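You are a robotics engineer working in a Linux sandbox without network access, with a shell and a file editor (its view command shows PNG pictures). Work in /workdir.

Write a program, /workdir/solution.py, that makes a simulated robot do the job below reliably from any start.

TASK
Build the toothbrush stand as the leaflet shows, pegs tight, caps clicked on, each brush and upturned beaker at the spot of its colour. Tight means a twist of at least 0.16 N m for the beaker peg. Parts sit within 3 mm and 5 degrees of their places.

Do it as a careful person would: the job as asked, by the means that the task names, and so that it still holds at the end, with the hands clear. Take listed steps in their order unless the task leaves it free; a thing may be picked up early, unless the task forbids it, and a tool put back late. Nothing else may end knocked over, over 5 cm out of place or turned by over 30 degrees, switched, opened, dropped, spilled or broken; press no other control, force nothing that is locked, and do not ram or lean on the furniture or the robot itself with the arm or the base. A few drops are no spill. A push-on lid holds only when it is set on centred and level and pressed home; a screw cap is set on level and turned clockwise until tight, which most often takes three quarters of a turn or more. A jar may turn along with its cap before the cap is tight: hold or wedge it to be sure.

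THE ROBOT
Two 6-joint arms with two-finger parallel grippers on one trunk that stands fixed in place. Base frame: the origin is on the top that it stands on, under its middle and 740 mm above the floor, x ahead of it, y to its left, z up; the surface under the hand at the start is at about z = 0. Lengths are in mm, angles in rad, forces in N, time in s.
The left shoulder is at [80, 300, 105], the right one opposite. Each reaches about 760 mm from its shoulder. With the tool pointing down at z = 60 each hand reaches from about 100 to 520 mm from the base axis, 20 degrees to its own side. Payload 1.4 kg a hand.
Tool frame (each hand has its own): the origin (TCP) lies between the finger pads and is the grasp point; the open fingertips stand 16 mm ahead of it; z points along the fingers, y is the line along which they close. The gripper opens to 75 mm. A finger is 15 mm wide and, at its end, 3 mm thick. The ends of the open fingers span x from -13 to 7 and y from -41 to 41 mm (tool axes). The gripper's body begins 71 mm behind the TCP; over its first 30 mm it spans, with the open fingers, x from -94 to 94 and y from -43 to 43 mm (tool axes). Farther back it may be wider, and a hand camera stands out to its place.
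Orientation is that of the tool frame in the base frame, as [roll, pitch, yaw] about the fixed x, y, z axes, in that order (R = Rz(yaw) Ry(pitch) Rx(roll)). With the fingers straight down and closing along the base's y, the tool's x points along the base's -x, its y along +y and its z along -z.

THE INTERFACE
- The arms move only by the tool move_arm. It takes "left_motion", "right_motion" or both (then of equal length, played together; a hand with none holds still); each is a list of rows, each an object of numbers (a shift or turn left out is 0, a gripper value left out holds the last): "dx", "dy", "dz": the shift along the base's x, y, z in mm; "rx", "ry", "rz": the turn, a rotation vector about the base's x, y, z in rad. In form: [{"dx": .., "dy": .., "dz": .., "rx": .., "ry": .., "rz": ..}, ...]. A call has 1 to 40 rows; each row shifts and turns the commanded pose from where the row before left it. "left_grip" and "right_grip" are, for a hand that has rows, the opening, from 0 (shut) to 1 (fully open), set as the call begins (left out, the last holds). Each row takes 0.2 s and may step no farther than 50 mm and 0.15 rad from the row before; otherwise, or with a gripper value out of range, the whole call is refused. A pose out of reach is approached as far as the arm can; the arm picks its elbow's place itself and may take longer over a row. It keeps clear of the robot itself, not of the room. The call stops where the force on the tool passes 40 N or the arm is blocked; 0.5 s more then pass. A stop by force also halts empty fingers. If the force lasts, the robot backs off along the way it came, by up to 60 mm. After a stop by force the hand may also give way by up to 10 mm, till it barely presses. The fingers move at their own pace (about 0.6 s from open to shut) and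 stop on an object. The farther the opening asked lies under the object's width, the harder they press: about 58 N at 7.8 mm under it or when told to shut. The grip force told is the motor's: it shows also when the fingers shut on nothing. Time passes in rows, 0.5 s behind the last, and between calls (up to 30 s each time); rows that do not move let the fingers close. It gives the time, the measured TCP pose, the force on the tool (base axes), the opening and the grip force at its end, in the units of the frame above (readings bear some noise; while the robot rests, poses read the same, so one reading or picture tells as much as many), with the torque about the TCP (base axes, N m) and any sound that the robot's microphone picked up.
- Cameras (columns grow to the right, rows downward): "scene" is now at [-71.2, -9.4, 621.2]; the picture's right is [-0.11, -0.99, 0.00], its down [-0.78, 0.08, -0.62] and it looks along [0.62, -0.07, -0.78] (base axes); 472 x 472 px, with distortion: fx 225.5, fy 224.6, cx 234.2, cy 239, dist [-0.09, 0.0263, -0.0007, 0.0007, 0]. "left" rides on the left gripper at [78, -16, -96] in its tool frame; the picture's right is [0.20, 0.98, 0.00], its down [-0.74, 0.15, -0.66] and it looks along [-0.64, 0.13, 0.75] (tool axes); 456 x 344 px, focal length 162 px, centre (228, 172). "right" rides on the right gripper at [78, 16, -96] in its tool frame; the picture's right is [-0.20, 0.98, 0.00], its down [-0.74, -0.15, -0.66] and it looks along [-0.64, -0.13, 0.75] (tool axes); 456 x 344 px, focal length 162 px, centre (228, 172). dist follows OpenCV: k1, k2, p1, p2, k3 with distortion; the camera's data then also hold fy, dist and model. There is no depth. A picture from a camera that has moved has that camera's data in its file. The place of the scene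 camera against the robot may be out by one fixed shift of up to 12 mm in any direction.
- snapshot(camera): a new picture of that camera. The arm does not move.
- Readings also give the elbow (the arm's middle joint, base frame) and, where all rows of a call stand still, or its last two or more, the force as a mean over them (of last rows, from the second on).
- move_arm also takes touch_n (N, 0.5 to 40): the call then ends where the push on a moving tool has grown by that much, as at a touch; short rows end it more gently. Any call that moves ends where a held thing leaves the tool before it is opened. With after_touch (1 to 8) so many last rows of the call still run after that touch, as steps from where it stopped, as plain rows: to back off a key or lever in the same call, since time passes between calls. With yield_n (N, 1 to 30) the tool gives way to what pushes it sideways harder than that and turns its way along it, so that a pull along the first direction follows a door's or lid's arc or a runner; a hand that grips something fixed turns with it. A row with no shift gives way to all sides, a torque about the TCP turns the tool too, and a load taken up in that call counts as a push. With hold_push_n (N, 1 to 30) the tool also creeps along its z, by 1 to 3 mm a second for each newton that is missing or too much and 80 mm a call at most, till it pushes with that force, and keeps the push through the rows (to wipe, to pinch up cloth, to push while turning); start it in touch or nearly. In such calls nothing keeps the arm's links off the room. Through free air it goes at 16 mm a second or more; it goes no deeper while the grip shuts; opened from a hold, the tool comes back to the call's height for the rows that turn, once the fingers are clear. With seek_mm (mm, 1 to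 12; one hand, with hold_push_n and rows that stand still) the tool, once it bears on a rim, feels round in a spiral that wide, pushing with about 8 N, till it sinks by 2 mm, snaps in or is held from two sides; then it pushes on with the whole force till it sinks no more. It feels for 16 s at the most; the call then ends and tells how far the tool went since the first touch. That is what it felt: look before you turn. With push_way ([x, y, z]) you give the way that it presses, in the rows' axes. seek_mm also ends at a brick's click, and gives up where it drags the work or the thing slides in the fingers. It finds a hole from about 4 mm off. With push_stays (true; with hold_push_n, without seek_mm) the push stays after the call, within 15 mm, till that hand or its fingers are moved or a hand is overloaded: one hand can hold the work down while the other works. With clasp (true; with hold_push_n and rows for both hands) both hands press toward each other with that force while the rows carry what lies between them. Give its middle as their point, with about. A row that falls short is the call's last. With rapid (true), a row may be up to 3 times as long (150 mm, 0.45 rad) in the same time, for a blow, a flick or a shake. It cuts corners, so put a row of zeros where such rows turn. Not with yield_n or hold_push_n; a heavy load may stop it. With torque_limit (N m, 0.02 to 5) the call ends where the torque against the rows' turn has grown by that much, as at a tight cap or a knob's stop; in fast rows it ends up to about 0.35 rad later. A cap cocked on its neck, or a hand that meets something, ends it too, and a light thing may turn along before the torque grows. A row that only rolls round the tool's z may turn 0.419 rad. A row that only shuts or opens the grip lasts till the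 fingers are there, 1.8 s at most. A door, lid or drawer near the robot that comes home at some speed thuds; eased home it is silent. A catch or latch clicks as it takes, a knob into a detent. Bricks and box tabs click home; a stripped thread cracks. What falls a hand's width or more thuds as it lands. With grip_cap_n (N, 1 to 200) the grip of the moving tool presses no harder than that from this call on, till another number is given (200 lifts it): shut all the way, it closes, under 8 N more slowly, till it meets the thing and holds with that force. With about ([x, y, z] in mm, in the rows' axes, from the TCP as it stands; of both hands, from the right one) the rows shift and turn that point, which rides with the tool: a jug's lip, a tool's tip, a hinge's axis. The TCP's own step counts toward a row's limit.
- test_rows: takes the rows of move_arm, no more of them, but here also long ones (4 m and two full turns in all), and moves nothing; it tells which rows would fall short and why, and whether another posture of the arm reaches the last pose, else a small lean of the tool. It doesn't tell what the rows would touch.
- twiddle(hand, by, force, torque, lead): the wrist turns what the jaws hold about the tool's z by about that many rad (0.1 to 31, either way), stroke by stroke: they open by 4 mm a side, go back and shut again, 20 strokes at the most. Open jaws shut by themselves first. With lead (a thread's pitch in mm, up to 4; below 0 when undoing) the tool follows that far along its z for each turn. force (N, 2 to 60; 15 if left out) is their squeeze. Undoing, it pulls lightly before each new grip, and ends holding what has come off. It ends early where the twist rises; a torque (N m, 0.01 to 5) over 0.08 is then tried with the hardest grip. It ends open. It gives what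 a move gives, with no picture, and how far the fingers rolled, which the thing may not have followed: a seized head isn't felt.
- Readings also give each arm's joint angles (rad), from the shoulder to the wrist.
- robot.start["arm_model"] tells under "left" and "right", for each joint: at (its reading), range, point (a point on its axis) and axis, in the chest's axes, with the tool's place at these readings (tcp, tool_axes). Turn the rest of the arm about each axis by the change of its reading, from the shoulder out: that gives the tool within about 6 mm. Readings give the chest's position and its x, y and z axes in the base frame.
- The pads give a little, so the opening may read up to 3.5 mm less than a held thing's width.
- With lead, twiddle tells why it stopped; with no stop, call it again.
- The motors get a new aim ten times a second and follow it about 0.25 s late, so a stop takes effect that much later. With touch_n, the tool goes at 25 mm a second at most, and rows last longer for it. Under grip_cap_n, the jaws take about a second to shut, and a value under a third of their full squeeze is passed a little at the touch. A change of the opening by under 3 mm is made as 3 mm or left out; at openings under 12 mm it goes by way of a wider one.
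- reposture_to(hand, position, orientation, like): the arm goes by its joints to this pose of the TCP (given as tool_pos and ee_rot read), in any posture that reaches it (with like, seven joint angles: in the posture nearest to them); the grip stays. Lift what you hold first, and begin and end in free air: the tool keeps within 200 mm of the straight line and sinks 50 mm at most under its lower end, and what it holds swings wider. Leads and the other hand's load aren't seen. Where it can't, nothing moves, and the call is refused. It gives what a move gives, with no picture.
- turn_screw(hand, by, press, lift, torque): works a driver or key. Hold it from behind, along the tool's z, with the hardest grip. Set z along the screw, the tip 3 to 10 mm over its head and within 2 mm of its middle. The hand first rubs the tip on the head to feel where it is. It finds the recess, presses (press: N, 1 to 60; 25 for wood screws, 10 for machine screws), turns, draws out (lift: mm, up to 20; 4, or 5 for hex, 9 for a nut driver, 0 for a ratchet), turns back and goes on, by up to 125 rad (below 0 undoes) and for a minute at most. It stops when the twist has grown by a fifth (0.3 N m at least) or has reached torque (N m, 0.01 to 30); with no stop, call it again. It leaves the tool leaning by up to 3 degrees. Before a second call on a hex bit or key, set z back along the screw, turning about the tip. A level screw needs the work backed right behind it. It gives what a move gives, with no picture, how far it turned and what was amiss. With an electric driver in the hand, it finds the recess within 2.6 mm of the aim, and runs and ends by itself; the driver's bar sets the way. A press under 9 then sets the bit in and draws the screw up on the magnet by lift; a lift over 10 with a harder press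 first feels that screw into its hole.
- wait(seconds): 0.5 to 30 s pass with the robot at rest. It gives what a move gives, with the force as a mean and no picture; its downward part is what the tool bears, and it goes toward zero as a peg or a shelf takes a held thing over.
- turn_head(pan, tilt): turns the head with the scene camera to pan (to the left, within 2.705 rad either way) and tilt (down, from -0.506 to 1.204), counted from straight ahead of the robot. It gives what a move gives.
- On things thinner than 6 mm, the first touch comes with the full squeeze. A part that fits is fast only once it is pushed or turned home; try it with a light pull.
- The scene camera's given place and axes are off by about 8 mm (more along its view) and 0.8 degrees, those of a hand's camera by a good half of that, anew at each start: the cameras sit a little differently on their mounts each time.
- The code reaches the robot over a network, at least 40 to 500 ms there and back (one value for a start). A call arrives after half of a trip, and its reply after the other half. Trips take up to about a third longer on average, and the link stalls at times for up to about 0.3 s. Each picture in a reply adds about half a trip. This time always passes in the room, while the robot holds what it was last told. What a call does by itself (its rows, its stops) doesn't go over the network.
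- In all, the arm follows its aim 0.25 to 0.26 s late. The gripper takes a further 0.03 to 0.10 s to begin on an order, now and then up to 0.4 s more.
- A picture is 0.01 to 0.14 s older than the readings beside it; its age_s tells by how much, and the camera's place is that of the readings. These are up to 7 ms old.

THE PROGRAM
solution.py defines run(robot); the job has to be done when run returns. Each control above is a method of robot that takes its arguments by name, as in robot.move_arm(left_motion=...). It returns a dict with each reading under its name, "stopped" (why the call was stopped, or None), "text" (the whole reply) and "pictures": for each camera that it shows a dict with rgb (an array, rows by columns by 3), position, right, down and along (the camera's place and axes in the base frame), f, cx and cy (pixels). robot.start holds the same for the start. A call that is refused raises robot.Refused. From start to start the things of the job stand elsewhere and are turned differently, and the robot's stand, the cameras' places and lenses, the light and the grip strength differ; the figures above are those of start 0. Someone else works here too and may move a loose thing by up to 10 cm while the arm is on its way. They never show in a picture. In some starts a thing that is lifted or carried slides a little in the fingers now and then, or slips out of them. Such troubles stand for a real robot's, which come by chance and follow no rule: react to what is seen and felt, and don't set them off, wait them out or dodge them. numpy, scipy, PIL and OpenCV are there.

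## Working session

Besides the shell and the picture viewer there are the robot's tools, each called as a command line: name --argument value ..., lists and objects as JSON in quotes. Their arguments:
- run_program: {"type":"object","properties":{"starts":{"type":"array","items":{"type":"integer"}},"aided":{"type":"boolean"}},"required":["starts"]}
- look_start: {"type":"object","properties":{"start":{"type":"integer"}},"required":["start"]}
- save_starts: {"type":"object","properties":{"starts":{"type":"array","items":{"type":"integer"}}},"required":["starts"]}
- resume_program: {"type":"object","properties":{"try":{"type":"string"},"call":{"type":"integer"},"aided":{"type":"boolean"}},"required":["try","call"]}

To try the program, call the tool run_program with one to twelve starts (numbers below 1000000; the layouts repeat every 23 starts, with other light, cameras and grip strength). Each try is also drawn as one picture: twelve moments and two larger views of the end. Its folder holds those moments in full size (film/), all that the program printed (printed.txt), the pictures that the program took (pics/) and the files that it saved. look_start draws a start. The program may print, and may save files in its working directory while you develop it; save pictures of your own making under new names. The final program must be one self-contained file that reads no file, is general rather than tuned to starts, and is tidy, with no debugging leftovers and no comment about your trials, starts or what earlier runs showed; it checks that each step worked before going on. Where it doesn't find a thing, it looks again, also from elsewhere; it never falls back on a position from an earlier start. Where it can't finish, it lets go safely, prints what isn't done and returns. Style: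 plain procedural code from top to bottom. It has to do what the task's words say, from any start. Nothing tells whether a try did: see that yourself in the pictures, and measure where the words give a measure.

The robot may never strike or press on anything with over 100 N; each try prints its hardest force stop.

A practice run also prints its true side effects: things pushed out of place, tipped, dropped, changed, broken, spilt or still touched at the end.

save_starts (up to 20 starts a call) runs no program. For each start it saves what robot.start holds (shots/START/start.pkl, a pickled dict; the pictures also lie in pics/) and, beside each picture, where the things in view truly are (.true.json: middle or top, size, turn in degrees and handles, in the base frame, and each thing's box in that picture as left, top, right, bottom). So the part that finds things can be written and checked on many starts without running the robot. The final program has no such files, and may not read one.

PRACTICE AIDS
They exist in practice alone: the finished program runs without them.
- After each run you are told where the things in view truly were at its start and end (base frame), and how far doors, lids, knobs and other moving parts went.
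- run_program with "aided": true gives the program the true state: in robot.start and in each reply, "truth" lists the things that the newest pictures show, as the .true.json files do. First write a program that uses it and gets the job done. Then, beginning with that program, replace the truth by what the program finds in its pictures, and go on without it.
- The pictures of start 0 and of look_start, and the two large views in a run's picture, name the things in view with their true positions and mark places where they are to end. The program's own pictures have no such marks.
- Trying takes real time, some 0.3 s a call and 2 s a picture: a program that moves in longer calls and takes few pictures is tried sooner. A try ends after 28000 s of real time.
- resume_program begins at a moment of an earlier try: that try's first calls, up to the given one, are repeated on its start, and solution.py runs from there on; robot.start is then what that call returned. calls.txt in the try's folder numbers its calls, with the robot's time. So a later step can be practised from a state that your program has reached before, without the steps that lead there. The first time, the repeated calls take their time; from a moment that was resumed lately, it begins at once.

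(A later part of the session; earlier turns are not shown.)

```bash
cd /workdir; cat src/k_steps.py
```

```text
# ---------------------------------------------------------------- taking and setting down

def look(arm, *first):
    return study(snap(arm.side), first)


def set_gap(arm, gap, **options):
    send(arm, [arm.aim], gap, **options)


def relax(arm):
    """Aims the joints at where they are, so that the hand presses on nothing."""
    send(arm, [arm.joints + arm.lag.mean(0)])


def approach(move):
    """Brings the open fingers round a thing, looking at it twice on the way."""
    thing, arm = move.thing, move.arm
    planned = thing.pose @ move.grasp
    go(arm, reach(arm, planned @ shift(z=-move.back)), move.opening)
    for back in (move.back, 12):
        if back < move.back:
            slide(arm, thing.pose @ move.grasp @ shift(z=-back))
        loosen(thing, 0.15 * play_of(thing))
        if look(arm, thing)[0] is False and back == move.back:
            lose(thing, middle_of(thing))
            raise Setback("the %s is not where it was" % thing.name)
        miss = untwist(inv(planned) @ thing.pose @ move.grasp)
        if norm(miss[:3]) > 8 or norm(miss[3:]) > 0.15:
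            slide(arm, planned @ shift(z=-move.back))
            raise Setback("the %s lies elsewhere than thought" % thing.name)
    goal, lead = thing.pose @ move.grasp, np.zeros(3)
    for attempt in range(4):
        if attempt:
            slide(arm, shift(*lead) @ goal @ shift(z=-12))
        slide(arm, shift(*lead) @ goal, 4)
        miss = untwist(inv(tool_now(arm)) @ goal)
        print("    reach", miss[:3].round(1))  # dev
        if norm(miss[:3] / [2.5, 3.5, 3]) < 1:
            break
        lead += 0.4 * goal[:3, :3] @ np.clip(miss[:3], -6, 6)
    return miss


def pick(move):
    thing, arm = move.thing, move.arm
    thing.missed.append(move.key)
    reached = norm(approach(move)[:3]) < 6
    if reached:
        set_gap(arm, 0, grip_cap_n=thing.kind.squeeze)
    print("    gap", arm.gap, arm.reply[arm.side + "_grasp_force"])  # dev
    if not reached or not -4.5 < arm.gap - move.width < 3:
        set_gap(arm, move.opening)
        slide(arm, tool_now(arm) @ shift(z=-move.back))
        raise Setback("the fingers did not close on the %s" % thing.name)
    move.origin = Bag(goal=thing.pose, joint=thing.joint, support=thing.support)
    if thing.support:
        move.origin.goal = inv(thing.support.pose) @ thing.pose
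    thing.haunts = [(end.support, end.goal @ shift(z=-end.joint.drop), end.joint) for end in (move.origin, move) if end.support]
    pose = twist(untwist(inv(tool_now(arm)) @ thing.pose @ move.grasp) * [1, 0, 1, 0, 1, 0]) @ inv(move.grasp)
    believe(thing, pose, adjoint(inv(pose)) * [0.8, 0.4, 0.8, 0.008, 0.008, 0.008])
    arm.held, arm.move, thing.holder, thing.handled = thing, move, arm, True
    if not thing.threaded:
        slide(arm, shift(z=thing.joint.lift) @ tool_now(arm))
        check_held(arm)


def check_held(arm):
    thing = arm.held
    loosen(thing, 0.02 * play_of(thing))
    look(arm, thing)
    print("    held", untwist(thing.pose @ arm.move.grasp).round(3), arm.gap)  # dev


def let_go(arm):
    move, thing, joint = arm.move, arm.held, arm.move.joint
    relax(arm)
    pose = shift(z=-joint.drop) @ tool_now(arm) @ thing.pose
    arm.held = thing.holder = None
    believe(thing, pose, doubt_of(pose, 1 + joint.play[0], 1 + joint.drop / 3, 0.02 + joint.play[1], 0.02 + joint.play[2]),
            move.support)
    thing.joint, thing.stops = joint, move.stops
    set_gap(arm, move.opening)
    slide(arm, tool_now(arm) @ shift(z=-move.back))


# ---------------------------------------------------------------- fitting things into their places

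def goal_of(move):
    return move.support.pose @ move.goal if move.support else move.goal


def tool_for(arm, height):
    """The tool's pose that has the held thing at a height over its goal."""
    return shift(z=height) @ goal_of(arm.move) @ inv(arm.held.pose)


def misses(arm):
    """Where the held thing's ends are, counted from where the goal has them."""
    ends = arm.move.joint.ends
    return carry(tool_now(arm) @ arm.held.pose, ends) - carry(goal_of(arm.move), ends)


def height(arm):
    return misses(arm)[:, 2].max()


def bring(arm, lift):
    """Carries the held thing to a height over its goal, which may have been moved meanwhile."""
    for _ in range(4):
        go(arm, reach(arm, tool_for(arm, lift)))
        check_held(arm)
        if np.abs(misses(arm) - [0, 0, lift]).max() < 12:
            return
    raise Setback("could not bring the %s over its place" % arm.held.name)


def draw_out(arm, rim):
    if misses(arm)[:, 2].min() < rim - 2:
        press(arm, shift(z=rim + 4) @ goal_of(arm.move), [0, 0, 0], 4)
    slide(arm, tool_for(arm, rim + 7), 4, free=False)


def tip_in(arm, rim):
    """The dish dips a corner into the recess, slides to the end wall, lowers its long edge and slides to the side wall."""
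    goal, (length, width, _) = goal_of(arm.move), arm.held.points.max(0)
    for end, side in RANDOM.permutation([(-1, -1), (-1, 1), (1, -1), (1, 1)]):
        corner = shift(length * end, width * side)
        poses = [goal @ shift(-back * end, -aside * side, rim - 3) @ corner @ turn(Y, end * pitch) @ turn(X, -side * 0.12) @ inv(corner)
                 for back, aside, pitch in ((6, 4, 0.05), (0, 4, 0.05), (0, 4, 0), (0, 0, 0))]
        if not np.isnan(joints_for(arm, np.array(poses) @ inv(arm.held.pose), lean=0)).any():
            break
    slide(arm, shift(z=8) @ poses[0] @ inv(arm.held.pose))
    slide(arm, poses[0] @ inv(arm.held.pose), 2, free=False)
    state(arm, "entry %d %d" % (end, side))  # dev
    for pose, force in zip(poses[1:] + [goal], [(1.2, 0, -1.5), (0.9, 0, -2), (0, 1.6, -2), (0, 0.6, -3)]):
        press(arm, pose, goal[:3, :3] @ (np.array(force) * [end, side, 1]))
        state(arm, "tip")  # dev


def pass_rim(arm, rim):
    """Pecks at the opening until the held thing goes in."""
    move, lead = arm.move, np.zeros(3)
    for attempt in range(20):
        if attempt:
            draw_out(arm, rim)
        else:
            slide(arm, tool_for(arm, rim + 6))
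        if attempt % 2 == 0:
            check_held(arm)
        stray = RANDOM.normal(0, min(0.15 * attempt, 1.5), 3) * [1, 1, 0]
        if move.joint is JOINTS["dish"]:
            tip_in(arm, rim)
        elif move.joint.play[0] > 0.8:
            slide(arm, shift(*(lead + 2 * stray)) @ tool_for(arm, rim + 4), 3)
            slide(arm, shift(*(lead + 2 * stray)) @ tool_for(arm, rim - 5.5), 2.5, free=False)
        else:
            swoop(arm, shift(*(lead + stray)) @ tool_for(arm, rim), goal_of(move)[:3, 3] + [0, 0, rim], 4)
        state(arm, "peck")  # dev
        lead -= 0.6 * np.clip(misses(arm).mean(0) - stray, -3, 3) * [1, 1, 0]
        if height(arm) > rim - 4:
            press(arm, shift(*stray) @ shift(z=rim - 6) @ goal_of(move), [0, 0, -1])
            state(arm, "rub")  # dev
        if len(move.joint.ends) > 1 and height(arm) < rim - 2:
            check_held(arm)
        if height(arm) < rim - 3.5:
            return
    draw_out(arm, rim)
    raise Setback("the %s does not go in" % arm.held.name)


def lower(arm):
    """Lowers a loosely fitting thing to the middle of its place."""
    lead = np.zeros(3)
    for attempt in range(5):
        slide(arm, shift(*lead) @ tool_for(arm, 8))
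        slide(arm, shift(*lead) @ tool_for(arm, -1.5), 2.5, free=False)
        state(arm, "lower")  # dev
        if norm(misses(arm)[0, :2]) < 1.3 or arm.move.place is None:
            break
        lead -= 0.6 * np.clip(misses(arm)[0], -3, 3) * [1, 1, 0]


def push_home(arm):
    for force in (2, 4, 7):
        press(arm, goal_of(arm.move), [0, 0, -force])
        state(arm, "home")  # dev
        if height(arm) < 1.5:
            break


def click_on(arm):
    arm.clicked = False
    for force in (5, 12, 19, 26, 33):
        press(arm, goal_of(arm.move), [0, 0, -force], 4)
        state(arm, "click")  # dev
        if arm.clicked:
            break
    press(arm, goal_of(arm.move), [0, 0, -2], 3)
    print("clicked", arm.clicked, height(arm).round(1))  # dev


def twist_felt(arm):
    return arm.reply[arm.side + "_wrist_torque"][Z]


def round_peg(arm, angles):
    """The postures that have the hand on the peg, turned clockwise by some angles."""
    return joints_for(arm, goal_of(arm.move) @ turn(Z, -angles) @ shift(z=1) @ arm.move.grasp, 0, 0)


def turn_peg(arm, angles, force):
    """Turns the peg while pressing on it, which keeps the foot from turning along."""
    point = goal_of(arm.move)[:3, 3]
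    glide(arm, [joints + levers(arm, joints, point) @ [0, 0, -force] / STIFFNESS for joints in round_peg(arm, angles)], free=False)
    state(arm, "turn %.2f twist %.2f" % (angles[-1], twist_felt(arm)))  # dev


def stroke_of(arm):
    """The angles through which the hand has room to turn round the peg."""
    angles = np.arange(-30, 31) * 0.135
    path = round_peg(arm, angles)
    free = ~np.isnan(path[:, 0])
    free[free] = clearance(arm, path[free], arm.move.opening) > 0
    runs = label(free)[0]
    angles = angles[free & (runs == runs[np.argmin(np.abs(angles) + 10 * ~free)])]
    if len(angles) < 7:
        raise Setback("no room to turn the peg")
    return angles


def tighten(arm, start):
    """Turns on in small steps with the hardest grip. True once the peg bears well over the twist that is asked."""
    set_gap(arm, 0, grip_cap_n=200)
    for angle in start + 0.045 * np.arange(1, 14):
        turn_peg(arm, np.array([angle]), 13)
        if twist_felt(arm) > 3.5 * TIGHT:
            return True
    return False


def screw_on(arm):
    """Runs the peg down stroke by stroke, in a grip that slips when it seats, and then tightens it."""
    move, angles = arm.move, stroke_of(arm)
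    arm.held.threaded, arm.held.pose = True, inv(move.grasp)
    stroke, turned, snug = angles[angles > 0], 0, False
    while turned < 2 * THREAD:
        if (snug or turned > 1.1 * THREAD) and tighten(arm, angles[0]):
            return
        stroke = stroke[5 * bool(snug or turned > 1.1 * THREAD):]
        set_gap(arm, 0, grip_cap_n=15)
        for part in np.array_split(stroke, 1 + len(stroke) // 16) if len(stroke) else []:
            turn_peg(arm, part, 5)
            turned, snug = turned + 0.135 * len(part), twist_felt(arm) > 1.4 * TIGHT
            if snug:
                break
        send(arm, [arm.joints + arm.lag.mean(0)] * 2, move.opening)
        path = round_peg(arm, angles)
        glide(arm, path[:1 + travel(path, arm.joints).argmin()][::-1])
        stroke = angles[1:]
    raise Setback("the peg does not get tight")


def deliver(arm):
    joint = arm.move.joint
    if not arm.held.threaded:
        bring(arm, joint.lift)
        for rim in joint.rims:
            pass_rim(arm, rim)
    if joint is JOINTS["cap"]:
        click_on(arm)
    elif joint is JOINTS["peg"]:
        press(arm, goal_of(arm.move), [0, 0, -3])
        screw_on(arm)
    elif joint.play[0] < 0.8:
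        push_home(arm)
    elif not joint.drop:
        lower(arm)
    let_go(arm)


# ---------------------------------------------------------------- the job

def in_place(thing):
    """Whether a thing, as last seen, sits at its place on the foot."""
    rest = named("foot")[0].pose @ thing.place @ shift(z=-thing.joint.drop)
    distance = norm(middle_of(thing) - carry(rest, thing.points.mean(0)))
    print("placed", thing.name, thing.paint, "%.1f %.3f" % (distance, norm(thing.pose[:3, Z] - rest[:3, Z])), (middle_of(thing) - carry(rest, thing.points.mean(0))).round(1), thing.sighting and "q %.2f" % thing.sighting.quality, "t=%.0f" % world.robot.time)  # dev
    return distance < (2.6 if thing.name == "beaker" else 5) and norm(thing.pose[:3, Z] - rest[:3, Z]) < 0.085


def finish(move):
    """Takes the held thing to its goal and looks whether it sits there."""
    thing, arm = move.thing, move.arm
    deliver(arm)
    seen = look(arm, thing)[0] or look_closely(thing)
    if not seen:
        lose(thing, middle_of(thing))
        raise Setback("the %s is not where it was set down" % thing.name)
    if move.place is not None:
        thing.place = move.place
        if not in_place(thing):
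            thing.place = None
            raise Setback("the %s does not sit right" % thing.name)
        if thing.joint.play[0] < 0.8:
            rest = goal_of(move)
            believe(thing, rest, doubt_of(rest, thing.joint.play[0], 0.2, *thing.joint.play[1:]), move.support)
    if move.place is not None or move.goal is not move.origin.goal:
        thing.missed = []


def carry_on(arm):
    """After a setback with a thing in the hand: tries once more, then puts it back, and at last just lets go."""
    move = arm.move
    move.retries += 1
    if move.retries > 3 or arm.held.threaded:
        return let_go(arm)
    if move.retries > 1:
        move.goal, move.joint, move.support = move.origin.goal, move.origin.joint, move.origin.support
        move.place, move.stops = None, []
    finish(move)


def open_tasks():
    """The things that could go to the open places of the first step that has any."""
    for step in world.steps:
        tasks = [(thing, place) for name, paint, place in step if not any(thing.place is place for thing in named(name))
                 for thing in named(name) if thing.place is None and paint in (None, thing.paint)]
        if tasks:
            return tasks
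    return []


def inspect():
    """Looks the stand over from both sides. The places of loose parts that have shifted are open again."""
    parts = named("beaker") + named("brush")
    for thing in parts:
        loosen(thing, doubt_of(thing.pose, 1, 0.5, 0.015, 0.05, thing.points.mean(0)))
    for arm in world.arms:
        calibrate(arm, 1)
    for thing in parts:
        if not in_place(thing):
            thing.place = None


def advance():
    """Makes the next move of the job. False when none is left."""
    study(snap("scene"))
    for arm in world.arms:
        if arm.held:
            carry_on(arm)
            return True
    explore(world.things)
    if not open_tasks():
        inspect()
    if not open_tasks():
        return False
    move = choose(open_tasks())
    print("move", move.thing.name, move.thing.paint, move.arm.side, "tilt %.0f cost %.1f" % (np.degrees(move.tilt), move.cost), goal_of(move)[:3, 3].round(), "t=%.0f" % world.robot.time)  # dev
    pick(move)
    finish(move)
    foot = named("foot")[0]
    loosen(foot, doubt_of(foot.pose, 0.2, 0, 0, 0.001))
    return True


def build():
    setbacks = 0
    while setbacks < PATIENCE:
        checkpoint()  # dev
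        try:
            if not advance():
                return
        except (Setback, world.robot.Refused) as setback:
            print("Setback:", setback)
            setbacks += 1
    raise Setback("too many setbacks")


def withdraw():
    """Sets down what is still held and takes both hands away from the stand."""
    for arm in 3 * world.arms:
        try:
            if arm.held:
                arm.move.retries = max(arm.move.retries, 1)
                carry_on(arm)
            park(arm)
        except (Setback, world.robot.Refused) as setback:
            print("Setback:", setback)


def places():
    """The steps of the leaflet: each a list of a kind of thing, its paint if that matters, and its place on the foot."""
    brushes, beakers = linear_sum_assignment(-world.spots[:4, :4])[1], linear_sum_assignment(-world.spots[4:, 4:])[1] + 4
    return [[("dish", None, shift(z=14.5))], [("post", None, shift(x, 0, 7.5)) for x in (-SOCKET_X, SOCKET_X)],
            [("bridge", None, shift(z=100.8))], [("cap", None, shift(x, 0, 112.8)) for x in (-SOCKET_X, SOCKET_X)],
            [("peg", None, shift(x, 0, FOOT_TOP)) for x in (-STUD_X, STUD_X)],
            [("beaker", paint, shift(SPOTS[k, 0], 0, 31.5)) for paint, k in zip(SPOT_PAINTS[4:], beakers)],
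            [("brush", paint, shift(SPOTS[k, 0], 0, 27)) for paint, k in zip(SPOT_PAINTS, brushes)]]
```

```bash
cd /workdir; cat src/a_geometry.py src/c_arm.py src/d_filter.py
```

```text
"""Builds the toothbrush stand with two arms.

Every thing is a few convex solids whose outlines are fitted to the pictures. One Kalman
filter holds the places of the things together with the errors of arms and cameras.
Lengths are in mm, angles in rad, and a pose is a 4 x 4 matrix.
"""
from types import SimpleNamespace as Bag

import cv2
import numpy as np
from numpy.linalg import inv, norm
from scipy.ndimage import binary_fill_holes, label
from scipy.optimize import linear_sum_assignment
from scipy.sparse.csgraph import dijkstra
from scipy.spatial.distance import cdist
from scipy.spatial.transform import Rotation

PI = np.pi
X, Y, Z = 0, 1, 2
RANDOM = np.random.default_rng(0)
cv2.setNumThreads(1)


# ---------------------------------------------------------------- geometry

def pose_of(rotation, position):
    pose = np.zeros(np.broadcast_shapes(np.shape(rotation)[:-2], np.shape(position)[:-1]) + (4, 4))
    pose[..., :3, :3], pose[..., :3, 3], pose[..., 3, 3] = rotation, position, 1
    return pose


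def shift(x=0.0, y=0.0, z=0.0):
    return pose_of(np.eye(3), np.stack(np.broadcast_arrays(x, y, z), -1))


def turn(axis, angle):
    i, j = (axis + 1) % 3, (axis + 2) % 3
    pose = np.zeros(np.shape(angle) + (4, 4))
    pose[..., i, i] = pose[..., j, j] = np.cos(angle)
    pose[..., j, i] = np.sin(angle)
    pose[..., i, j] = -pose[..., j, i]
    pose[..., axis, axis] = pose[..., 3, 3] = 1
    return pose


def twist(step):
    """The pose for a shift followed by a rotation vector."""
    step = np.asarray(step, float)
    return pose_of(Rotation.from_rotvec(step[..., 3:]).as_matrix(), step[..., :3])


def untwist(pose):
    return np.concatenate([pose[..., :3, 3], Rotation.from_matrix(pose[..., :3, :3]).as_rotvec()], -1)


def adjoint(pose):
    """Takes a small twist from the pose's own axes to those of its parent."""
    (x, y, z), rotation = pose[:3, 3], pose[:3, :3]
    out = np.zeros((6, 6))
    out[:3, :3] = out[3:, 3:] = rotation
    out[:3, 3:] = np.array([[0, -z, y], [z, 0, -x], [-y, x, 0]]) @ rotation
    return out


def carry(pose, points):
    return np.asarray(points) @ np.swapaxes(pose[..., :3, :3], -1, -2) + (
        pose[..., None, :3, 3] if pose.ndim > 2 else pose[:3, 3])


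def unit(vectors):
    return vectors / (norm(vectors, axis=-1, keepdims=True) + 1e-12)


def loft(low, high, role="body"):
    """The convex solid between two polygons.

    A "body" has its thing's paint, and so has a "smooth" one, which shows no creases. A "mark" is a hole or a
    spot on a face. A "blind" solid is only in the way.
    """
    low, high = np.array(low, float), np.array(high, float)
    n = len(low)
    i, j = np.arange(n), (np.arange(n) + 1) % n
    corners = np.r_[low, high]
    centre = corners.mean(0)
    middles = np.r_[(low + low[j] + high + high[j]) / 4, [low.mean(0), high.mean(0)]]
    ends = [np.cross(end[1] - end[0], end[2] - end[1]) for end in (low, high)]
    normals = unit(np.r_[np.cross(low[j] - low + high[j] - high, high - low + high[j] - low[j]), ends])
    normals *= np.sign(((middles - centre) * normals).sum(1))[:, None]
    edges = np.r_[np.c_[i, j, i, 0 * i + n], np.c_[i + n, j + n, i, 0 * i + n + 1], np.c_[j, j + n, i, j]]
    return Bag(corners=corners, centre=centre, radius=norm(corners - centre, axis=1).max(), middles=middles,
               normals=normals, offsets=(normals * middles).sum(1), edges=edges, role=role, faint=False,
               sharp=(normals[edges[:, 2]] * normals[edges[:, 3]]).sum(1) < 0.7)


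def box(x, y, low, high, length, width, role="body"):
    ring = np.array([(-1, -1), (1, -1), (1, 1), (-1, 1)]) * [length / 2, width / 2] + [x, y]
    return loft(np.c_[ring, [low] * 4], np.c_[ring, [high] * 4], role)


def cone(x, y, low, high, lower_width, upper_width, role="body"):
    angles = np.arange(24) * PI / 12
    ring = np.c_[np.cos(angles), np.sin(angles)] * 0.503
    return loft(np.c_[ring * lower_width + [x, y], [low] * 24], np.c_[ring * upper_width + [x, y], [high] * 24], role)


def faint(solid):
    """A solid whose edges often do not show, so that it tells nothing when they are missing."""
    solid.faint = True
    return solid


def disc(x, y, z, width):
    return cone(x, y, z - 0.02, z + 0.02, width, width, "mark")


def patch(x, y, z, length, width):
    return box(x, y, z - 0.02, z + 0.02, length, width, "mark")


# ---------------------------------------------------------------- the arms

UPPER_ARM, FOREARM, CRANK, WRIST = 264.1, 252.3, 0.2407, 72.9
LINKS = [shift(), shift(x=20), shift(z=UPPER_ARM), shift(-FOREARM * np.sin(CRANK), 0, FOREARM * np.cos(CRANK)),
         shift(z=WRIST), shift()]
AXES = [Z, Y, Y, Y, X, Z]
FLANGE_TO_TCP = shift(44, 0, 167.7)
LOWEST = np.array([-2.5, -1.45, 0.35, -1.47, -1.35, -1.98])
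HIGHEST = np.array([2.5, 1.95, 2.9, 1.475, 1.35, 1.98])
LEEWAY = 0.03
FRICTION = np.array([0.008, 0.017, 0.013, 0.010, 0.011, 0.012])
STIFFNESS = np.array([80, 80, 80, 10, 10, 10]) * 1000.0
BACKLASH = np.array([0.0026, 0.0008, 0.0004, 0.001, 0.002, 0.0028])
WANDER = np.array([0.001, 0.001, 0.0012, 0.002, 0.002, 0.002])
FULL_GAP = 75.0

# Balls (x, y, z, radius) that cover the robot: per link in its frame, the hand in the tool's, a finger from its pad.
LINK_BALLS = [(1, 0, 0, z, 41) for z in (40, 85, 130, 175)] + [(1, 0, 0, 215, 50)] \
    + [(2, x, y, z, 46) for x, z in ((0, 0), (-55, 25)) for y in (-22, 22)] \
    + [(2, -60, 0, z, 39) for z in (75, 115, 155, 195)] \
    + [(3, 0, 0, 0, 44), (3, -35, 0, 30, 38), (3, -52, 0, 73, 40)]
HAND_BALLS = [(-44, 0, z, 35) for z in (-168, -140, -115)] + [(x, y, -88, 25) for x in (-68, -20) for y in (-18, 18)] \
    + [(x, y, -76, 14) for x in (-82, -44, -4) for y in (-32, 32)]
CAMERA_BALLS = [(86, 17, -104, 21), (58, 12, -110, 13), (32, 8, -113, 13), (6, 4, -116, 13)]
FINGER_BALLS = [(2, 1.5, 13, 3), (3, 2, 7, 4), (-4, 2, 7, 4), (2, 2.5, -1, 5), (-10, 2.5, -1, 5)] \
    + [(x, 3, -12, 6.5) for x in (1, -10, -21)] + [(x, 5, -26, 9) for x in (-1, -18, -35)] \
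    + [(x, 8, -42, 12) for x in (-3, -28, -53)] + [(x, 12, -59, 14) for x in (-3, -30, -58, -85)]
# Cuts through a finger: z, its camera side, its back edge, its thickness.
FINGER_CUTS = [(12.1, 6.2, -4.8, 2.65), (0, 6.9, -16, 4.5), (-15, 7.4, -25.9, 6.7), (-35, 8.5, -39.4, 13.7), (-58, 9, -90, 30)]


def chain(base, joints):
    """The frames of the six links and of the tool."""
    frames, pose = [], base
    for k in range(6):
        pose = pose @ LINKS[k] @ turn(AXES[k], joints[..., k])
        frames.append(pose)
    return frames + [pose @ FLANGE_TO_TCP]


def solve(base, tool):
    """The joint angles for tool poses, NaN where they are out of reach."""
    flange = inv(base) @ tool @ inv(FLANGE_TO_TCP)
    x, y, z = np.moveaxis(flange[..., :3, 3], -1, 0)
    swing = np.arctan2(y, x)
    hand = turn(Z, -swing) @ flange
    pitch = (np.arctan2(hand[..., 0, 2], hand[..., 2, 2]) + 1) % (2 * PI) - 1
    out, up = np.hypot(x, y) - 20 - WRIST * np.sin(pitch), z - WRIST * np.cos(pitch)
    cosine = (out ** 2 + up ** 2 - UPPER_ARM ** 2 - FOREARM ** 2) / (2 * UPPER_ARM * FOREARM)
    bend = np.arccos(np.where(np.abs(cosine) <= 1, cosine, np.nan))
    shoulder = np.arctan2(out, up) - np.arctan2(FOREARM * np.sin(bend), UPPER_ARM + FOREARM * cosine)
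    return np.stack([swing, shoulder, bend + CRANK, pitch - shoulder - bend - CRANK,
                     -np.arcsin(np.clip(hand[..., 1, 2], -1, 1)), np.arctan2(hand[..., 1, 0], hand[..., 1, 1])], -1)


def weights(joints):
    """The torque of gravity on each joint, in N m."""
    pitch = joints[..., 1:4].sum(-1)
    wrist = (0.79 + 0.47 * np.cos(joints[..., 4])) * np.sin(pitch)
    elbow = wrist + 4.8 * np.sin(joints[..., 1] + joints[..., 2] - CRANK)
    side = 0.47 * np.sin(joints[..., 4]) * np.cos(pitch)
    return np.stack([0 * side, elbow + 7.8 * np.sin(joints[..., 1]), elbow, wrist, side, 0 * side], -1)


def joint_errors(arm, joints):
    offset, sag, wander = arm.errors.reshape(3, 6)
    return offset + sag * weights(joints) + wander


def true_frames(arm, joints):
    return chain(arm.base.pose, joints + joint_errors(arm, joints))


def tool_now(arm):
    return true_frames(arm, arm.joints)[6]


def joints_for(arm, tool, leeway=LEEWAY, lean=0.2):
    """What the joints read when the tool truly has these poses; NaN beyond their limits.

    Where the wrist cannot bend down far enough, the tool leans outward, by up to lean.
    """
    def readings(tool):
        joints = solve(arm.base.pose, tool)
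        return joints - joint_errors(arm, joints - arm.errors[:6])

    joints = readings(tool)
    excess = np.clip(np.nan_to_num(joints[..., 3]) - HIGHEST[3] - leeway + 0.005, 0, lean)
    if excess.any():
        outward = turn(Z, np.nan_to_num(joints[..., 0]))
        leaning = outward @ turn(Y, -excess) @ inv(outward) @ tool
        joints = readings(pose_of(leaning[..., :3, :3], tool[..., :3, 3]))
    return np.where(((joints > LOWEST - leeway) & (joints < HIGHEST + leeway)).all(-1, keepdims=True), joints, np.nan)


def hand_balls(arm, gap):
    finger = np.array(FINGER_BALLS) + [0, gap / 2, 0, 0]
    return np.r_[HAND_BALLS, np.array(CAMERA_BALLS) * [1, arm.sign, 1, 1], finger, finger * [1, -1, 1, 1]]


def robot_balls(arm, joints, on_tool):
    """Centres and radii of the balls on the links, followed by those on the tool."""
    frames, links = true_frames(arm, joints), np.array(LINK_BALLS, float)
    centres = [carry(frames[k], links[links[:, 0] == k, 1:4]) for k in (1, 2, 3)] + [carry(frames[6], on_tool[:, :3])]
    return np.concatenate(centres, -2), np.r_[links[:, 4], on_tool[:, 3]]


def hand_solids(gap):
    solids = [box(-42, 0, -101, -58, 104, 130, "blind"), cone(-44, 0, -170, -101, 62, 62, "blind")]
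    for side in (-1, 1):
        cuts = [[(front, side * gap / 2, z), (front, side * (gap / 2 + thickness), z), (back, side * gap / 2, z)]
                for z, front, back, thickness in FINGER_CUTS]
        solids += [loft(cuts[k], cuts[k + 1], "smooth" if k < 3 else "blind") for k in range(4)]
    return solids


# ---------------------------------------------------------------- what is known, and how well

world = Bag(robot=None, arms=[], things=[], fixed=[], frames=[], scene=None, covariance=np.zeros((0, 0)),
            table_colours={}, table=np.zeros((0, 2)), unseen=None, interest=None, spots=0)


def named(name):
    return [thing for thing in world.things if thing.name == name]


def add_unknowns(deviations):
    first = len(world.covariance)
    world.covariance = np.pad(world.covariance, (0, len(deviations)))
    slot = slice(first, first + len(deviations))
    world.covariance[slot, slot] = np.diag(np.square(deviations))
    return slot


def add_frame(pose, deviations, **more):
    frame = Bag(pose=pose, slot=add_unknowns(deviations), **more)
    world.frames.append(frame)
    return frame


def believe(frame, pose, root, support=None):
    """Starts a frame afresh at a pose, with the root of its covariance in its own axes, and maybe on a support."""
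    frame.pose, frame.support = pose, support
    world.covariance[frame.slot], world.covariance[:, frame.slot] = 0, 0
    if support:
        link = adjoint(inv(pose) @ support.pose)
        world.covariance[frame.slot] = link @ world.covariance[support.slot]
        world.covariance[:, frame.slot] = world.covariance[:, support.slot] @ link.T
    world.covariance[frame.slot, frame.slot] += root @ root.T


def doubt_of(pose, sideways, upward, tilt, yaw, about=(0, 0, 0)):
    """The root of a covariance that is given in the parent's axes, about a point of the thing."""
    pivot = shift(*carry(pose, about))
    return adjoint(inv(pose) @ pivot) * [sideways, sideways, upward, tilt, tilt, yaw]


def riders(support):
    return [thing for thing in world.things if thing.support is support and thing.pose is not None]


def loosen(thing, root):
    """Allows for an unseen shift of a thing, along with all that stands on it."""
    spread = np.zeros((len(world.covariance), root.shape[1]))
    for part in [thing] + riders(thing):
        spread[part.slot] = adjoint(inv(part.pose) @ thing.pose) @ root
    world.covariance += spread @ spread.T


def let_wander(arm, travel):
    """The part of the joints' error that no model explains fades as they travel."""
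    slot, kept = slice(arm.slot.start + 12, arm.slot.stop), 0.95 * np.exp(-2 * travel)
    arm.errors = arm.errors * np.repeat([1, 1, kept], 6)
    world.covariance[slot] *= kept
    world.covariance[:, slot] *= kept
    world.covariance[slot, slot] += np.diag(WANDER ** 2 * (1 - kept ** 2))


def attach(pose, slopes, frame):
    """Goes on from a pose to a frame fixed to it. The slopes tell how each unknown twists the result."""
    pose, slopes = pose @ frame.pose, slopes.copy()
    if frame.slot:
        slopes[:, frame.slot] += adjoint(pose)
    return pose, slopes


def tool_with_slopes(arm, joints):
    _, slopes = attach(np.eye(4), np.zeros((6, len(world.covariance))), arm.base)
    frames = true_frames(arm, joints)
    screws = np.stack([adjoint(frames[k])[:, 3 + AXES[k]] for k in range(6)], 1)
    slopes[:, arm.slot] = np.c_[screws, screws * weights(joints), screws]
    return frames[6], slopes


def eye_of(view):
    if view.arm:
        return attach(*tool_with_slopes(view.arm, view.joints[view.arm.side]), view.arm.mount)
    return attach(view.given, np.zeros((6, len(world.covariance))), world.scene)


def place_of(thing, view):
    if thing.holder:
        return attach(*tool_with_slopes(thing.holder, view.joints[thing.holder.side]), thing)
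    return attach(np.eye(4), np.zeros((6, len(world.covariance))), thing)


def expected(thing, view):
    """The thing's pose before the camera, and how each unknown twists it in its own axes."""
    (eye, eye_slopes), (place, slopes) = eye_of(view), place_of(thing, view)
    return inv(eye) @ place, adjoint(inv(place)) @ (slopes - eye_slopes)


def absorb(measure):
    """An iterated Kalman update. measure() gives the misfit and its slopes, both scaled by the noise."""
    frames = [frame for frame in world.frames if frame.pose is not None]
    poses, errors = np.array([frame.pose for frame in frames]), [arm.errors for arm in world.arms]
    step = np.zeros(len(world.covariance))
    for _ in range(3):
        misfit, slopes = measure()
        cross = world.covariance @ slopes.T
        gain = cross @ inv(slopes @ cross + np.eye(len(misfit)))
        step = gain @ (slopes @ step - misfit)
        for frame, pose in zip(frames, poses @ twist([step[frame.slot] for frame in frames])):
            frame.pose = pose
        for arm, before in zip(world.arms, errors):
            arm.errors = before + step[arm.slot]
    world.covariance -= gain @ cross.T
    world.covariance = (world.covariance + world.covariance.T) / 2


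def absorb_sighting(thing, view, sighting):
    def measure():
        pose, slopes = expected(thing, view)
        return sighting.weight @ (untwist(inv(sighting.pose) @ pose) - sighting.rest), sighting.weight @ slopes
    absorb(measure)
```

```bash
cd /workdir; cat src/e_vision.py src/f_find.py
```

```text
# ---------------------------------------------------------------- pictures

def view_of(camera, picture):
    """A picture with its lens, its colours against those of the table, and the robot as it then stood."""
    arm = next((arm for arm in world.arms if arm.side == camera), None)
    rgb = np.asarray(picture["rgb"], np.float32)
    view = Bag(arm=arm, given=given_pose(picture), rgb=rgb, light=(rgb / 255) ** 2.2, maps={},
               focal=np.array([picture["f"], picture.get("fy", picture["f"])]),
               middle=np.array([picture["cx"], picture["cy"]]) - 0.5, lens=np.array(picture.get("dist", [0.0] * 5)))
    if arm:
        note_joints(arm, solve(arm.shoulder, view.given @ inv(arm.given_mount)))
    view.joints = {arm.side: arm.joints for arm in world.arms}
    view.hands = {arm.side: Bag(name="hand", paint="dark", solids=hand_solids(arm.gap), gap=arm.gap, holder=arm,
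                                pose=np.eye(4), slot=None, coarse=3, loose=False) for arm in world.arms}
    logs = np.log(rgb + 4)
    colours = np.dstack([logs[..., 0] - logs[..., 2], logs[..., 1] - (logs[..., 0] + logs[..., 2]) / 2, logs.mean(2)])
    lit = colours[:150 if arm else None:2, ::2].reshape(-1, 3)
    lit = lit[lit[:, 2] > np.median(lit[:, 2]) - 0.6]
    bluest = lit[:, 0] < np.percentile(lit[:, 0], 8) + 0.08
    table, before = np.median(lit[bluest], 0), world.table_colours.get(camera)
    if before is not None and table[0] > before[0] + 0.06:
        table = before
    world.table_colours[camera] = table
    view.colours = colours - table
    return view


def given_pose(picture):
    axes = Rotation.from_matrix(np.c_[picture["right"], picture["down"], picture["along"]])
    return pose_of(axes.as_matrix(), np.array(picture["position"], float))


def likeness(view, paint):
    """How much each pixel looks like a paint, from 0 to 1."""
    if paint not in view.maps:
        low, high = np.array(PAINTS[paint], np.float32).T
        outside = np.maximum(np.maximum(low - view.colours, view.colours - high), 0) / np.float32([0.05, 0.04, 0.13])
        view.maps[paint] = np.exp(-0.5 * (outside ** 2).sum(2))
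    return view.maps[paint]


def distort(view, flat):
    k1, k2, p1, p2, k3 = view.lens
    if not k1:
        return flat
    square = np.minimum((flat ** 2).sum(-1, keepdims=True), 4)
    return (flat * (1 + square * (k1 + square * (k2 + square * k3)))
            + 2 * flat[..., :1] * flat[..., 1:] * [p1, p2] + (square + 2 * flat ** 2) * [p2, p1])


def pixels_of(view, points):
    return distort(view, points[..., :2] / np.maximum(points[..., 2:], 1)) * view.focal + view.middle


def rays_of(view, pixels):
    flat = wanted = (pixels - view.middle) / view.focal
    for _ in range(6):
        flat = flat + wanted - distort(view, flat)
    return np.concatenate([flat, np.ones_like(flat[..., :1])], -1)


def lookup(image, pixels):
    return cv2.remap(image, pixels.astype(np.float32), None, cv2.INTER_LINEAR, borderMode=cv2.BORDER_REPLICATE)


def stage(view):
    """All known solids and the balls of the arms, in the camera's frame."""
    to_eye = inv(eye_of(view)[0])
    things = [thing for thing in world.things + world.fixed if thing.pose is not None]
    things += [view.hands[view.arm.side]] if view.arm else []
    tools = {arm.side: true_frames(arm, view.joints[arm.side])[6] for arm in world.arms}
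    poses = [to_eye @ (tools[thing.holder.side] @ thing.pose if thing.holder else thing.pose) for thing in things]
    balls = [robot_balls(arm, view.joints[arm.side],
                         np.zeros((0, 4)) if arm is view.arm else hand_balls(arm, view.hands[arm.side].gap))
             for arm in world.arms]
    return Bag(things=list(zip(things, poses)), centres=carry(to_eye, np.concatenate([b[0] for b in balls])),
               radii=np.concatenate([b[1] for b in balls]))


def first_hits(things, rays):
    """For rays from the camera: the depth of the first solid they meet, and the number of its thing."""
    depths, owners, ways = np.full(len(rays), np.inf), np.full(len(rays), -1), unit(rays)
    for number, (thing, pose) in enumerate(things):
        for solid in thing.solids:
            if solid.role == "mark":
                continue
            centre = carry(pose, solid.centre)
            along = ways @ centre
            near = np.flatnonzero((centre @ centre - along ** 2 < solid.radius ** 2) & (along > -solid.radius))
            if len(near):
                normals = solid.normals @ pose[:3, :3].T
                rates = rays[near] @ normals.T + 1e-12
                reach = (solid.offsets + normals @ pose[:3, 3]) / rates
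                entry, leave = np.where(rates < 0, reach, -np.inf).max(1), np.where(rates > 0, reach, np.inf).min(1)
                hit = (entry < leave) & (entry > 0) & (entry < depths[near])
                depths[near[hit]], owners[near[hit]] = entry[hit], number
    return depths, owners


def behind_arms(scenery, points):
    ways = unit(points)
    along = ways @ scenery.centres.T
    crossed = (scenery.centres ** 2).sum(1) - along ** 2 < (scenery.radii + 3) ** 2
    return (crossed & (along > 0) & (along < norm(points, axis=1)[:, None])).any(1)


def solid_edges(view, solid, pose):
    """Points on the outline and the creases of a solid: each with a neighbour along the edge and one on the face."""
    eye = -pose[:3, 3] @ pose[:3, :3]
    front = solid.normals @ eye > solid.offsets
    one, other = front[solid.edges[:, 2]], front[solid.edges[:, 3]]
    chosen = (one != other) | (one & other & solid.sharp & (solid.role == "body"))
    edges, crease = solid.edges[chosen], (one & other)[chosen]
    if not len(edges):
        return np.zeros((0, 10))
    starts, ends = solid.corners[edges[:, 0]], solid.corners[edges[:, 1]]
    lengths = norm(unit(starts - eye) - unit(ends - eye), axis=1) * view.focal[0] + 1e-9
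    count = int(np.clip(lengths.sum() / 2.5, 16, 200))
    stations = (np.arange(count) + 0.5) * lengths.sum() / count
    k = np.searchsorted(np.cumsum(lengths), stations)
    share = ((np.cumsum(lengths)[k] - stations) / lengths[k])[:, None]
    points = starts[k] * share + ends[k] * (1 - share)
    faces = np.where(front[edges[k, 3]], edges[k, 3], edges[k, 2])
    return np.c_[points, points + 0.01 * unit(ends - starts)[k], points + 0.01 * unit(solid.middles[faces] - points),
                 crease[k]]


def visible_edges(view, scenery, thing, pose):
    """The edges of a thing that the camera can see, with normals that point away from its paint."""
    solids = [solid for solid in thing.solids if solid.role != "blind"]
    found = [solid_edges(view, solid, pose) for solid in solids]
    mark, faint = np.repeat([(solid.role == "mark", solid.faint) for solid in solids], [len(rows) for rows in found], 0).T
    found = np.concatenate(found)
    crease, seen = found[:, 9] > 0, carry(pose, found[:, :9].reshape(-1, 3, 3))
    pixels, along, inward = np.moveaxis(pixels_of(view, seen), 1, 0)
    normals = unit((along - pixels)[:, ::-1] * [1, -1])
    normals *= (np.sign(((pixels - inward) * normals).sum(1)) * np.where(mark, -1, 1))[:, None]
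    seen, size = seen[:, 0], np.array(view.rgb.shape[1::-1])
    k = np.flatnonzero((seen[:, 2] > 15) & (pixels > 3).all(1) & (pixels < size - 4).all(1))
    things = [(thing, pose)] + [entry for entry in scenery.things if entry[0] is not thing]
    beside = [rays_of(view, pixels[k] + side * normals[k]) for side in (2, -2)]
    depths, owners = (hits.reshape(3, -1) for hits in first_hits(things, np.concatenate([seen[k] / seen[k, 2:]] + beside)))
    alike = np.array([other.paint == thing.paint for other, _ in things] + [False])[owners[1]]
    hidden = (depths[0] < seen[k, 2] - 1) | ((depths[1:] < seen[k, 2] - 3) & (owners[1:] > 0)).any(0)
    k = k[~hidden & ~(alike & ~crease[k] & ~mark[k]) & ~behind_arms(scenery, seen[k])]
    return Bag(points=found[k, :3], pixels=pixels[k], normals=normals[k], crease=crease[k], telling=~(crease | faint)[k],
               share=len(k) / max(len(found), 1))


def edge_slopes(view, edges, pose):
    """How far each edge moves along its normal, in pixels, with each component of a twist of the thing."""
    seen = carry(pose, edges.points)
    across = edges.normals * view.focal / seen[:, 2:]
    pull = np.c_[across, -(across * seen[:, :2]).sum(1) / seen[:, 2]] @ pose[:3, :3]
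    return np.c_[pull, np.cross(edges.points, pull)]


def match_edges(view, paint, edges, reach):
    """How far along each normal the picture has an edge with the paint behind it, and whether it has one."""
    steps = np.arange(-reach - 3, reach + 3.1, 0.5)
    line = edges.pixels[:, None] + steps[:, None] * edges.normals[:, None]
    sideways = (edges.normals[:, ::-1] * [0.7, -0.7])[:, None]
    light = sum(lookup(view.light, line + k * sideways) for k in (-1, 0, 1)) / 3
    painted = lookup(likeness(view, paint), line)
    change = norm(np.gradient(light, axis=1), axis=2)
    contrast = norm(np.gradient(light ** 0.45, axis=1), axis=2)
    inner = slice(6, -6)
    peaks = (contrast[:, inner] >= contrast[:, 5:-7]) & (contrast[:, inner] >= contrast[:, 7:-5])
    before, after = np.max([painted[:, k:k - 12] for k in (0, 2, 4)], 0), painted[:, 10:-2]
    scores = peaks * np.minimum(contrast[:, inner], 0.05) * before * np.where(edges.crease[:, None], 1, 1 - 0.7 * after)
    best = (scores * np.exp(-0.5 * (steps[inner] / reach) ** 2)).argmax(1)
    rows = np.arange(len(best))
    window = change[rows[:, None], best[:, None] + np.arange(3, 10)]
    window = np.maximum(window - 0.3 * window.max(1, keepdims=True), 1e-9)
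    return steps[best + 6] + window @ np.arange(-1.5, 1.6, 0.5) / window.sum(1), scores[rows, best] > 0.005


def rough_fit(view, scenery, thing, pose, root):
    """Draws poses from what is known and keeps closing in on those that best enclose the thing's paint."""
    mean, spread = np.zeros(6), 1.3 * np.eye(6)
    for _ in range(7):
        edges = visible_edges(view, scenery, thing, pose @ twist(root @ mean))
        k = np.flatnonzero(~edges.crease)
        if len(k) < 8:
            break
        reach = np.sqrt(((edge_slopes(view, edges, pose) @ root @ spread) ** 2).sum(1).mean())
        if reach < 1:
            break
        k, blur = k[::1 + len(k) // 90], np.clip(reach / 2, 1, 5)
        painted = cv2.GaussianBlur(likeness(view, thing.paint), (0, 0), blur)
        draws = mean + RANDOM.normal(size=(300, 6)) @ spread.T
        pixels = pixels_of(view, carry(pose @ twist(draws @ root.T), edges.points[k]))
        step = (blur + 0.5) * edges.normals[k]
        scores = (lookup(painted, pixels - step) - lookup(painted, pixels + step)).mean(1) - 0.002 * (draws ** 2).sum(1)
        best = draws[np.argsort(-scores)[:30]]
        mean, spread = best.mean(0), np.linalg.cholesky(np.cov(best.T) + 0.1 * spread @ spread.T)
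    return mean


def fit(view, scenery, thing, pose, root):
    """Fits a thing's edges to the picture, from a pose before the camera and the root of its covariance."""
    guess = rough_fit(view, scenery, thing, pose, root)
    for reach in (4, 3, 2, 1.5):
        fitted = pose @ twist(root @ guess)
        edges = visible_edges(view, scenery, thing, fitted)
        if edges.telling.sum() < 8:
            return None
        offsets, found = match_edges(view, thing.paint, edges, reach)
        slopes = edge_slopes(view, edges, fitted)
        noise, rates, start = max(reach / 5, 0.35) * np.where(edges.crease, 1.5, 1), slopes @ root, guess
        misses = offsets
        for scale in (4, 2, 1, 1):
            trust = found / noise ** 2 / (1 + (misses / noise / scale) ** 2)
            guess = np.linalg.solve(rates.T * trust @ rates + np.eye(6), rates.T * trust @ (offsets + rates @ start))
            misses = offsets - rates @ (guess - start)
    good = found & (np.abs(misses) < 0.8)
    information = slopes.T * trust @ slopes + 1e-6 * np.eye(6) / MODEL_ERROR ** 2
    alone = np.linalg.solve(information, slopes.T * trust @ offsets)
    weight = np.linalg.cholesky(inv(inv(information) + np.diag((thing.coarse + 2 * (not view.arm)) * MODEL_ERROR) ** 2)).T
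    return Bag(pose=fitted, weight=weight, rest=alone, quality=good[edges.telling].mean(), count=good[~edges.crease].sum(),
               share=edges.share, surprise=norm(guess), best=pose @ twist(root @ guess), edges=edges, offsets=offsets, found=found)


# ---------------------------------------------------------------- finding things and keeping track of them

def root_of(covariance):
    values, vectors = np.linalg.eigh(covariance)
    return vectors * np.sqrt(np.maximum(values, 0))


def convincing(sighting):
    return sighting is not None and sighting.quality > 0.6 and sighting.count >= 10 and sighting.surprise < 6


def merit(sighting):
    return sighting.count / 4 - sighting.surprise ** 2 / 2 if sighting else 0


def play_of(thing):
    """The root of the covariance of a slip in the fingers or of a nudge."""
    if thing.holder:
        return adjoint(inv(thing.pose)) * [4, 0.3, 4, 0.02, 0.12, 0.02]
    return doubt_of(thing.pose, 4, 0.5, 0.02, 0.08 * (thing.kind.symmetry < 24 or thing.pose[2, 2] < 0.9), thing.points.mean(0))


def track(thing, view):
    """Looks for a thing where it is expected. True if seen, False if it is not there, None if it is out of sight."""
    pose, slopes = expected(thing, view)
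    scenery = stage(view)
    edges = visible_edges(view, scenery, thing, pose)
    if edges.telling.sum() < 11:
        return None
    covariance = slopes @ world.covariance @ slopes.T + np.diag(2 * thing.coarse * MODEL_ERROR) ** 2
    sighting = fit(view, scenery, thing, pose, root_of(covariance))
    if thing.loose and view.arm and not (convincing(sighting) and sighting.surprise < 3 and sighting.quality > 0.8):
        play = play_of(thing)
        shifted = fit(view, scenery, thing, pose, root_of(covariance + play @ play.T))
        if convincing(shifted) and merit(shifted) > merit(sighting) + 4:
            print("    shifted", thing.name, untwist(inv(pose) @ shifted.best).round(2))  # dev
            loosen(thing, play)
            sighting = shifted
    thing.sighting = sighting
    if not convincing(sighting):
        return False
    absorb_sighting(thing, view, sighting)
    return True


def unexplained(view, scenery):
    """The pixels that show neither the robot nor a known thing."""
    height, width = view.rgb.shape[:2]
    grid = np.stack(np.meshgrid(np.arange(1, width, 3), np.arange(1, height, 3)), -1)
    rays = rays_of(view, grid.reshape(-1, 2))
    covered = (first_hits(scenery.things, rays)[1] >= 0) | behind_arms(scenery, 2000 * rays)
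    covered = cv2.resize(covered.reshape(grid.shape[:2]).astype(np.uint8), None, fx=3, fy=3, interpolation=cv2.INTER_NEAREST)
    return np.pad(cv2.dilate(covered, np.ones((5, 5))) == 0, (0, 2), "edge")[:height, :width]


def on_level(view, pixels, height):
    """Where the rays through pixels come down to a height; far away if they do not."""
    eye = eye_of(view)[0]
    ways = rays_of(view, pixels) @ eye[:3, :3].T
    return eye[:3, 3] + ways * (eye[2, 3] - height) / np.maximum(-ways[..., 2:], 1e-3)


def guesses(thing, view, free, rests):
    """For each patch of a thing's paint and each way it can rest, the poses on the table that fill the patch best."""
    to_eye, size = inv(eye_of(view)[0]), np.sort(np.ptp(thing.points, axis=0))
    mask = cv2.morphologyEx(((likeness(view, thing.paint) > 0.5) & free).astype(np.uint8), cv2.MORPH_OPEN, np.ones((2, 2)))
    mask = binary_fill_holes(cv2.morphologyEx(mask, cv2.MORPH_CLOSE, np.ones((3, 3))))
    evidence = np.pad(np.float32(np.where(mask, 1, -1 * free))[1:-1, 1:-1], 1)
    _, _, stats, middles = cv2.connectedComponentsWithStats(mask.astype(np.uint8))
    yaws = np.arange(72) * PI / 36
    for area, middle in zip(stats[1:, 4], middles[1:]):
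        for rest in rests:
            points = carry(rest, thing.points)
            centre = points.mean(0)
            spot = on_level(view, middle, centre[2])
            if not over_table(spot) or not 0.12 < area * (carry(to_eye, spot)[2] / view.focal[0]) ** 2 / size[1:].prod() < 4:
                continue
            slides = RANDOM.normal(size=(2, 80, 72)) * size[2] * np.linspace(0, 0.2, 80)[:, None]
            poses = shift(spot[0] + slides[0], spot[1] + slides[1]) @ turn(Z, yaws) @ shift(*-centre[:2])
            spokes = (points - centre)[::1 + len(points) // 40]
            inner, outer = (lookup(evidence, pixels_of(view, carry(to_eye @ poses.reshape(-1, 4, 4), centre + scale * spokes)))
                            .reshape(80, 72, -1) for scale in (0.85, 1.2))
            scores = np.where(inner.mean(2) > 0.1, inner.mean(2) - 0.3 * (outer > 0.5).mean(2), -np.inf)
            period = 2 * PI / (thing.kind.symmetry if rest[2, 2] > 0.9 else 1)
            for _ in range(3):
                k = np.unravel_index(scores.argmax(), scores.shape)
                if scores[k] > -np.inf:
                    yield poses[k] @ rest
                scores[:, np.abs((yaws - yaws[k[1]] + period / 2) % period - period / 2) < 0.5] = -np.inf


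def map_table(view):
    """Adds what a picture shows of the table top to its known outline."""
    mask = cv2.erode((likeness(view, "table") > 0.6).astype(np.uint8), np.ones((3, 3)))
    _, labels, stats, _ = cv2.connectedComponentsWithStats(mask)
    rows, columns = np.nonzero(np.isin(labels, np.flatnonzero(stats[:, 4] > 1500)) & (mask > 0))
    points = on_level(view, np.c_[columns, rows][::7], 0)[:, :2]
    points = np.r_[world.table, points[norm(points, axis=1) < 1200]].astype(np.float32)
    world.table = cv2.convexHull(points)[:, 0]


def over_table(point, margin=-10):
    """Whether a point is on the table and about within reach."""
    return cv2.pointPolygonTest(world.table, (float(point[0]), float(point[1])), True) > margin \
        and min(norm(point[:2] - arm.shoulder[:2, 3]) for arm in world.arms) < 720


def try_guesses(thing, view, poses, fixture=None):
    """Puts a thing at the pose that the picture bears out best, if it bears out any."""
    scenery, to_eye, results = stage(view), inv(eye_of(view)[0]), []
    middle, size = thing.points.mean(0), np.ptp(thing.points, axis=0).max()
    for pose in poses:
        root = doubt_of(pose, 1, 0.5, 0.03, 0.1) if fixture else doubt_of(pose, 3 + size / 20, thing.coarse, 0.015, 0.1, middle)
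        eye_slopes = adjoint(inv(pose)) @ eye_of(view)[1]
        if not fixture:
            root = root_of(root @ root.T + eye_slopes @ world.covariance @ eye_slopes.T)
        sighting = fit(view, scenery, thing, to_eye @ pose, root)
        if convincing(sighting) and sighting.share > 0.25:
            results.append((sighting.count * sighting.quality ** 3, inv(to_eye) @ sighting.best, pose, sighting))
    if not results:
        return False
    _, pose, guess, thing.sighting = max(results, key=lambda result: result[0])
    if fixture:
        believe(thing, guess, doubt_of(guess, 0.8, 0.3, 0.02, 0.15 if thing.name == "brush" else 0.02), fixture)
    else:
        level = shift(*carry(pose, middle)[:2]) @ turn(Z, untwist(pose @ inv(guess))[5]) @ shift(*-carry(guess, middle)[:2]) @ guess
        believe(thing, level, doubt_of(level, 30, 0.2, 0.002, 0.3 * (thing.kind.symmetry < 24 or level[2, 2] < 0.9), middle))
    absorb_sighting(thing, view, thing.sighting)
    return True
```

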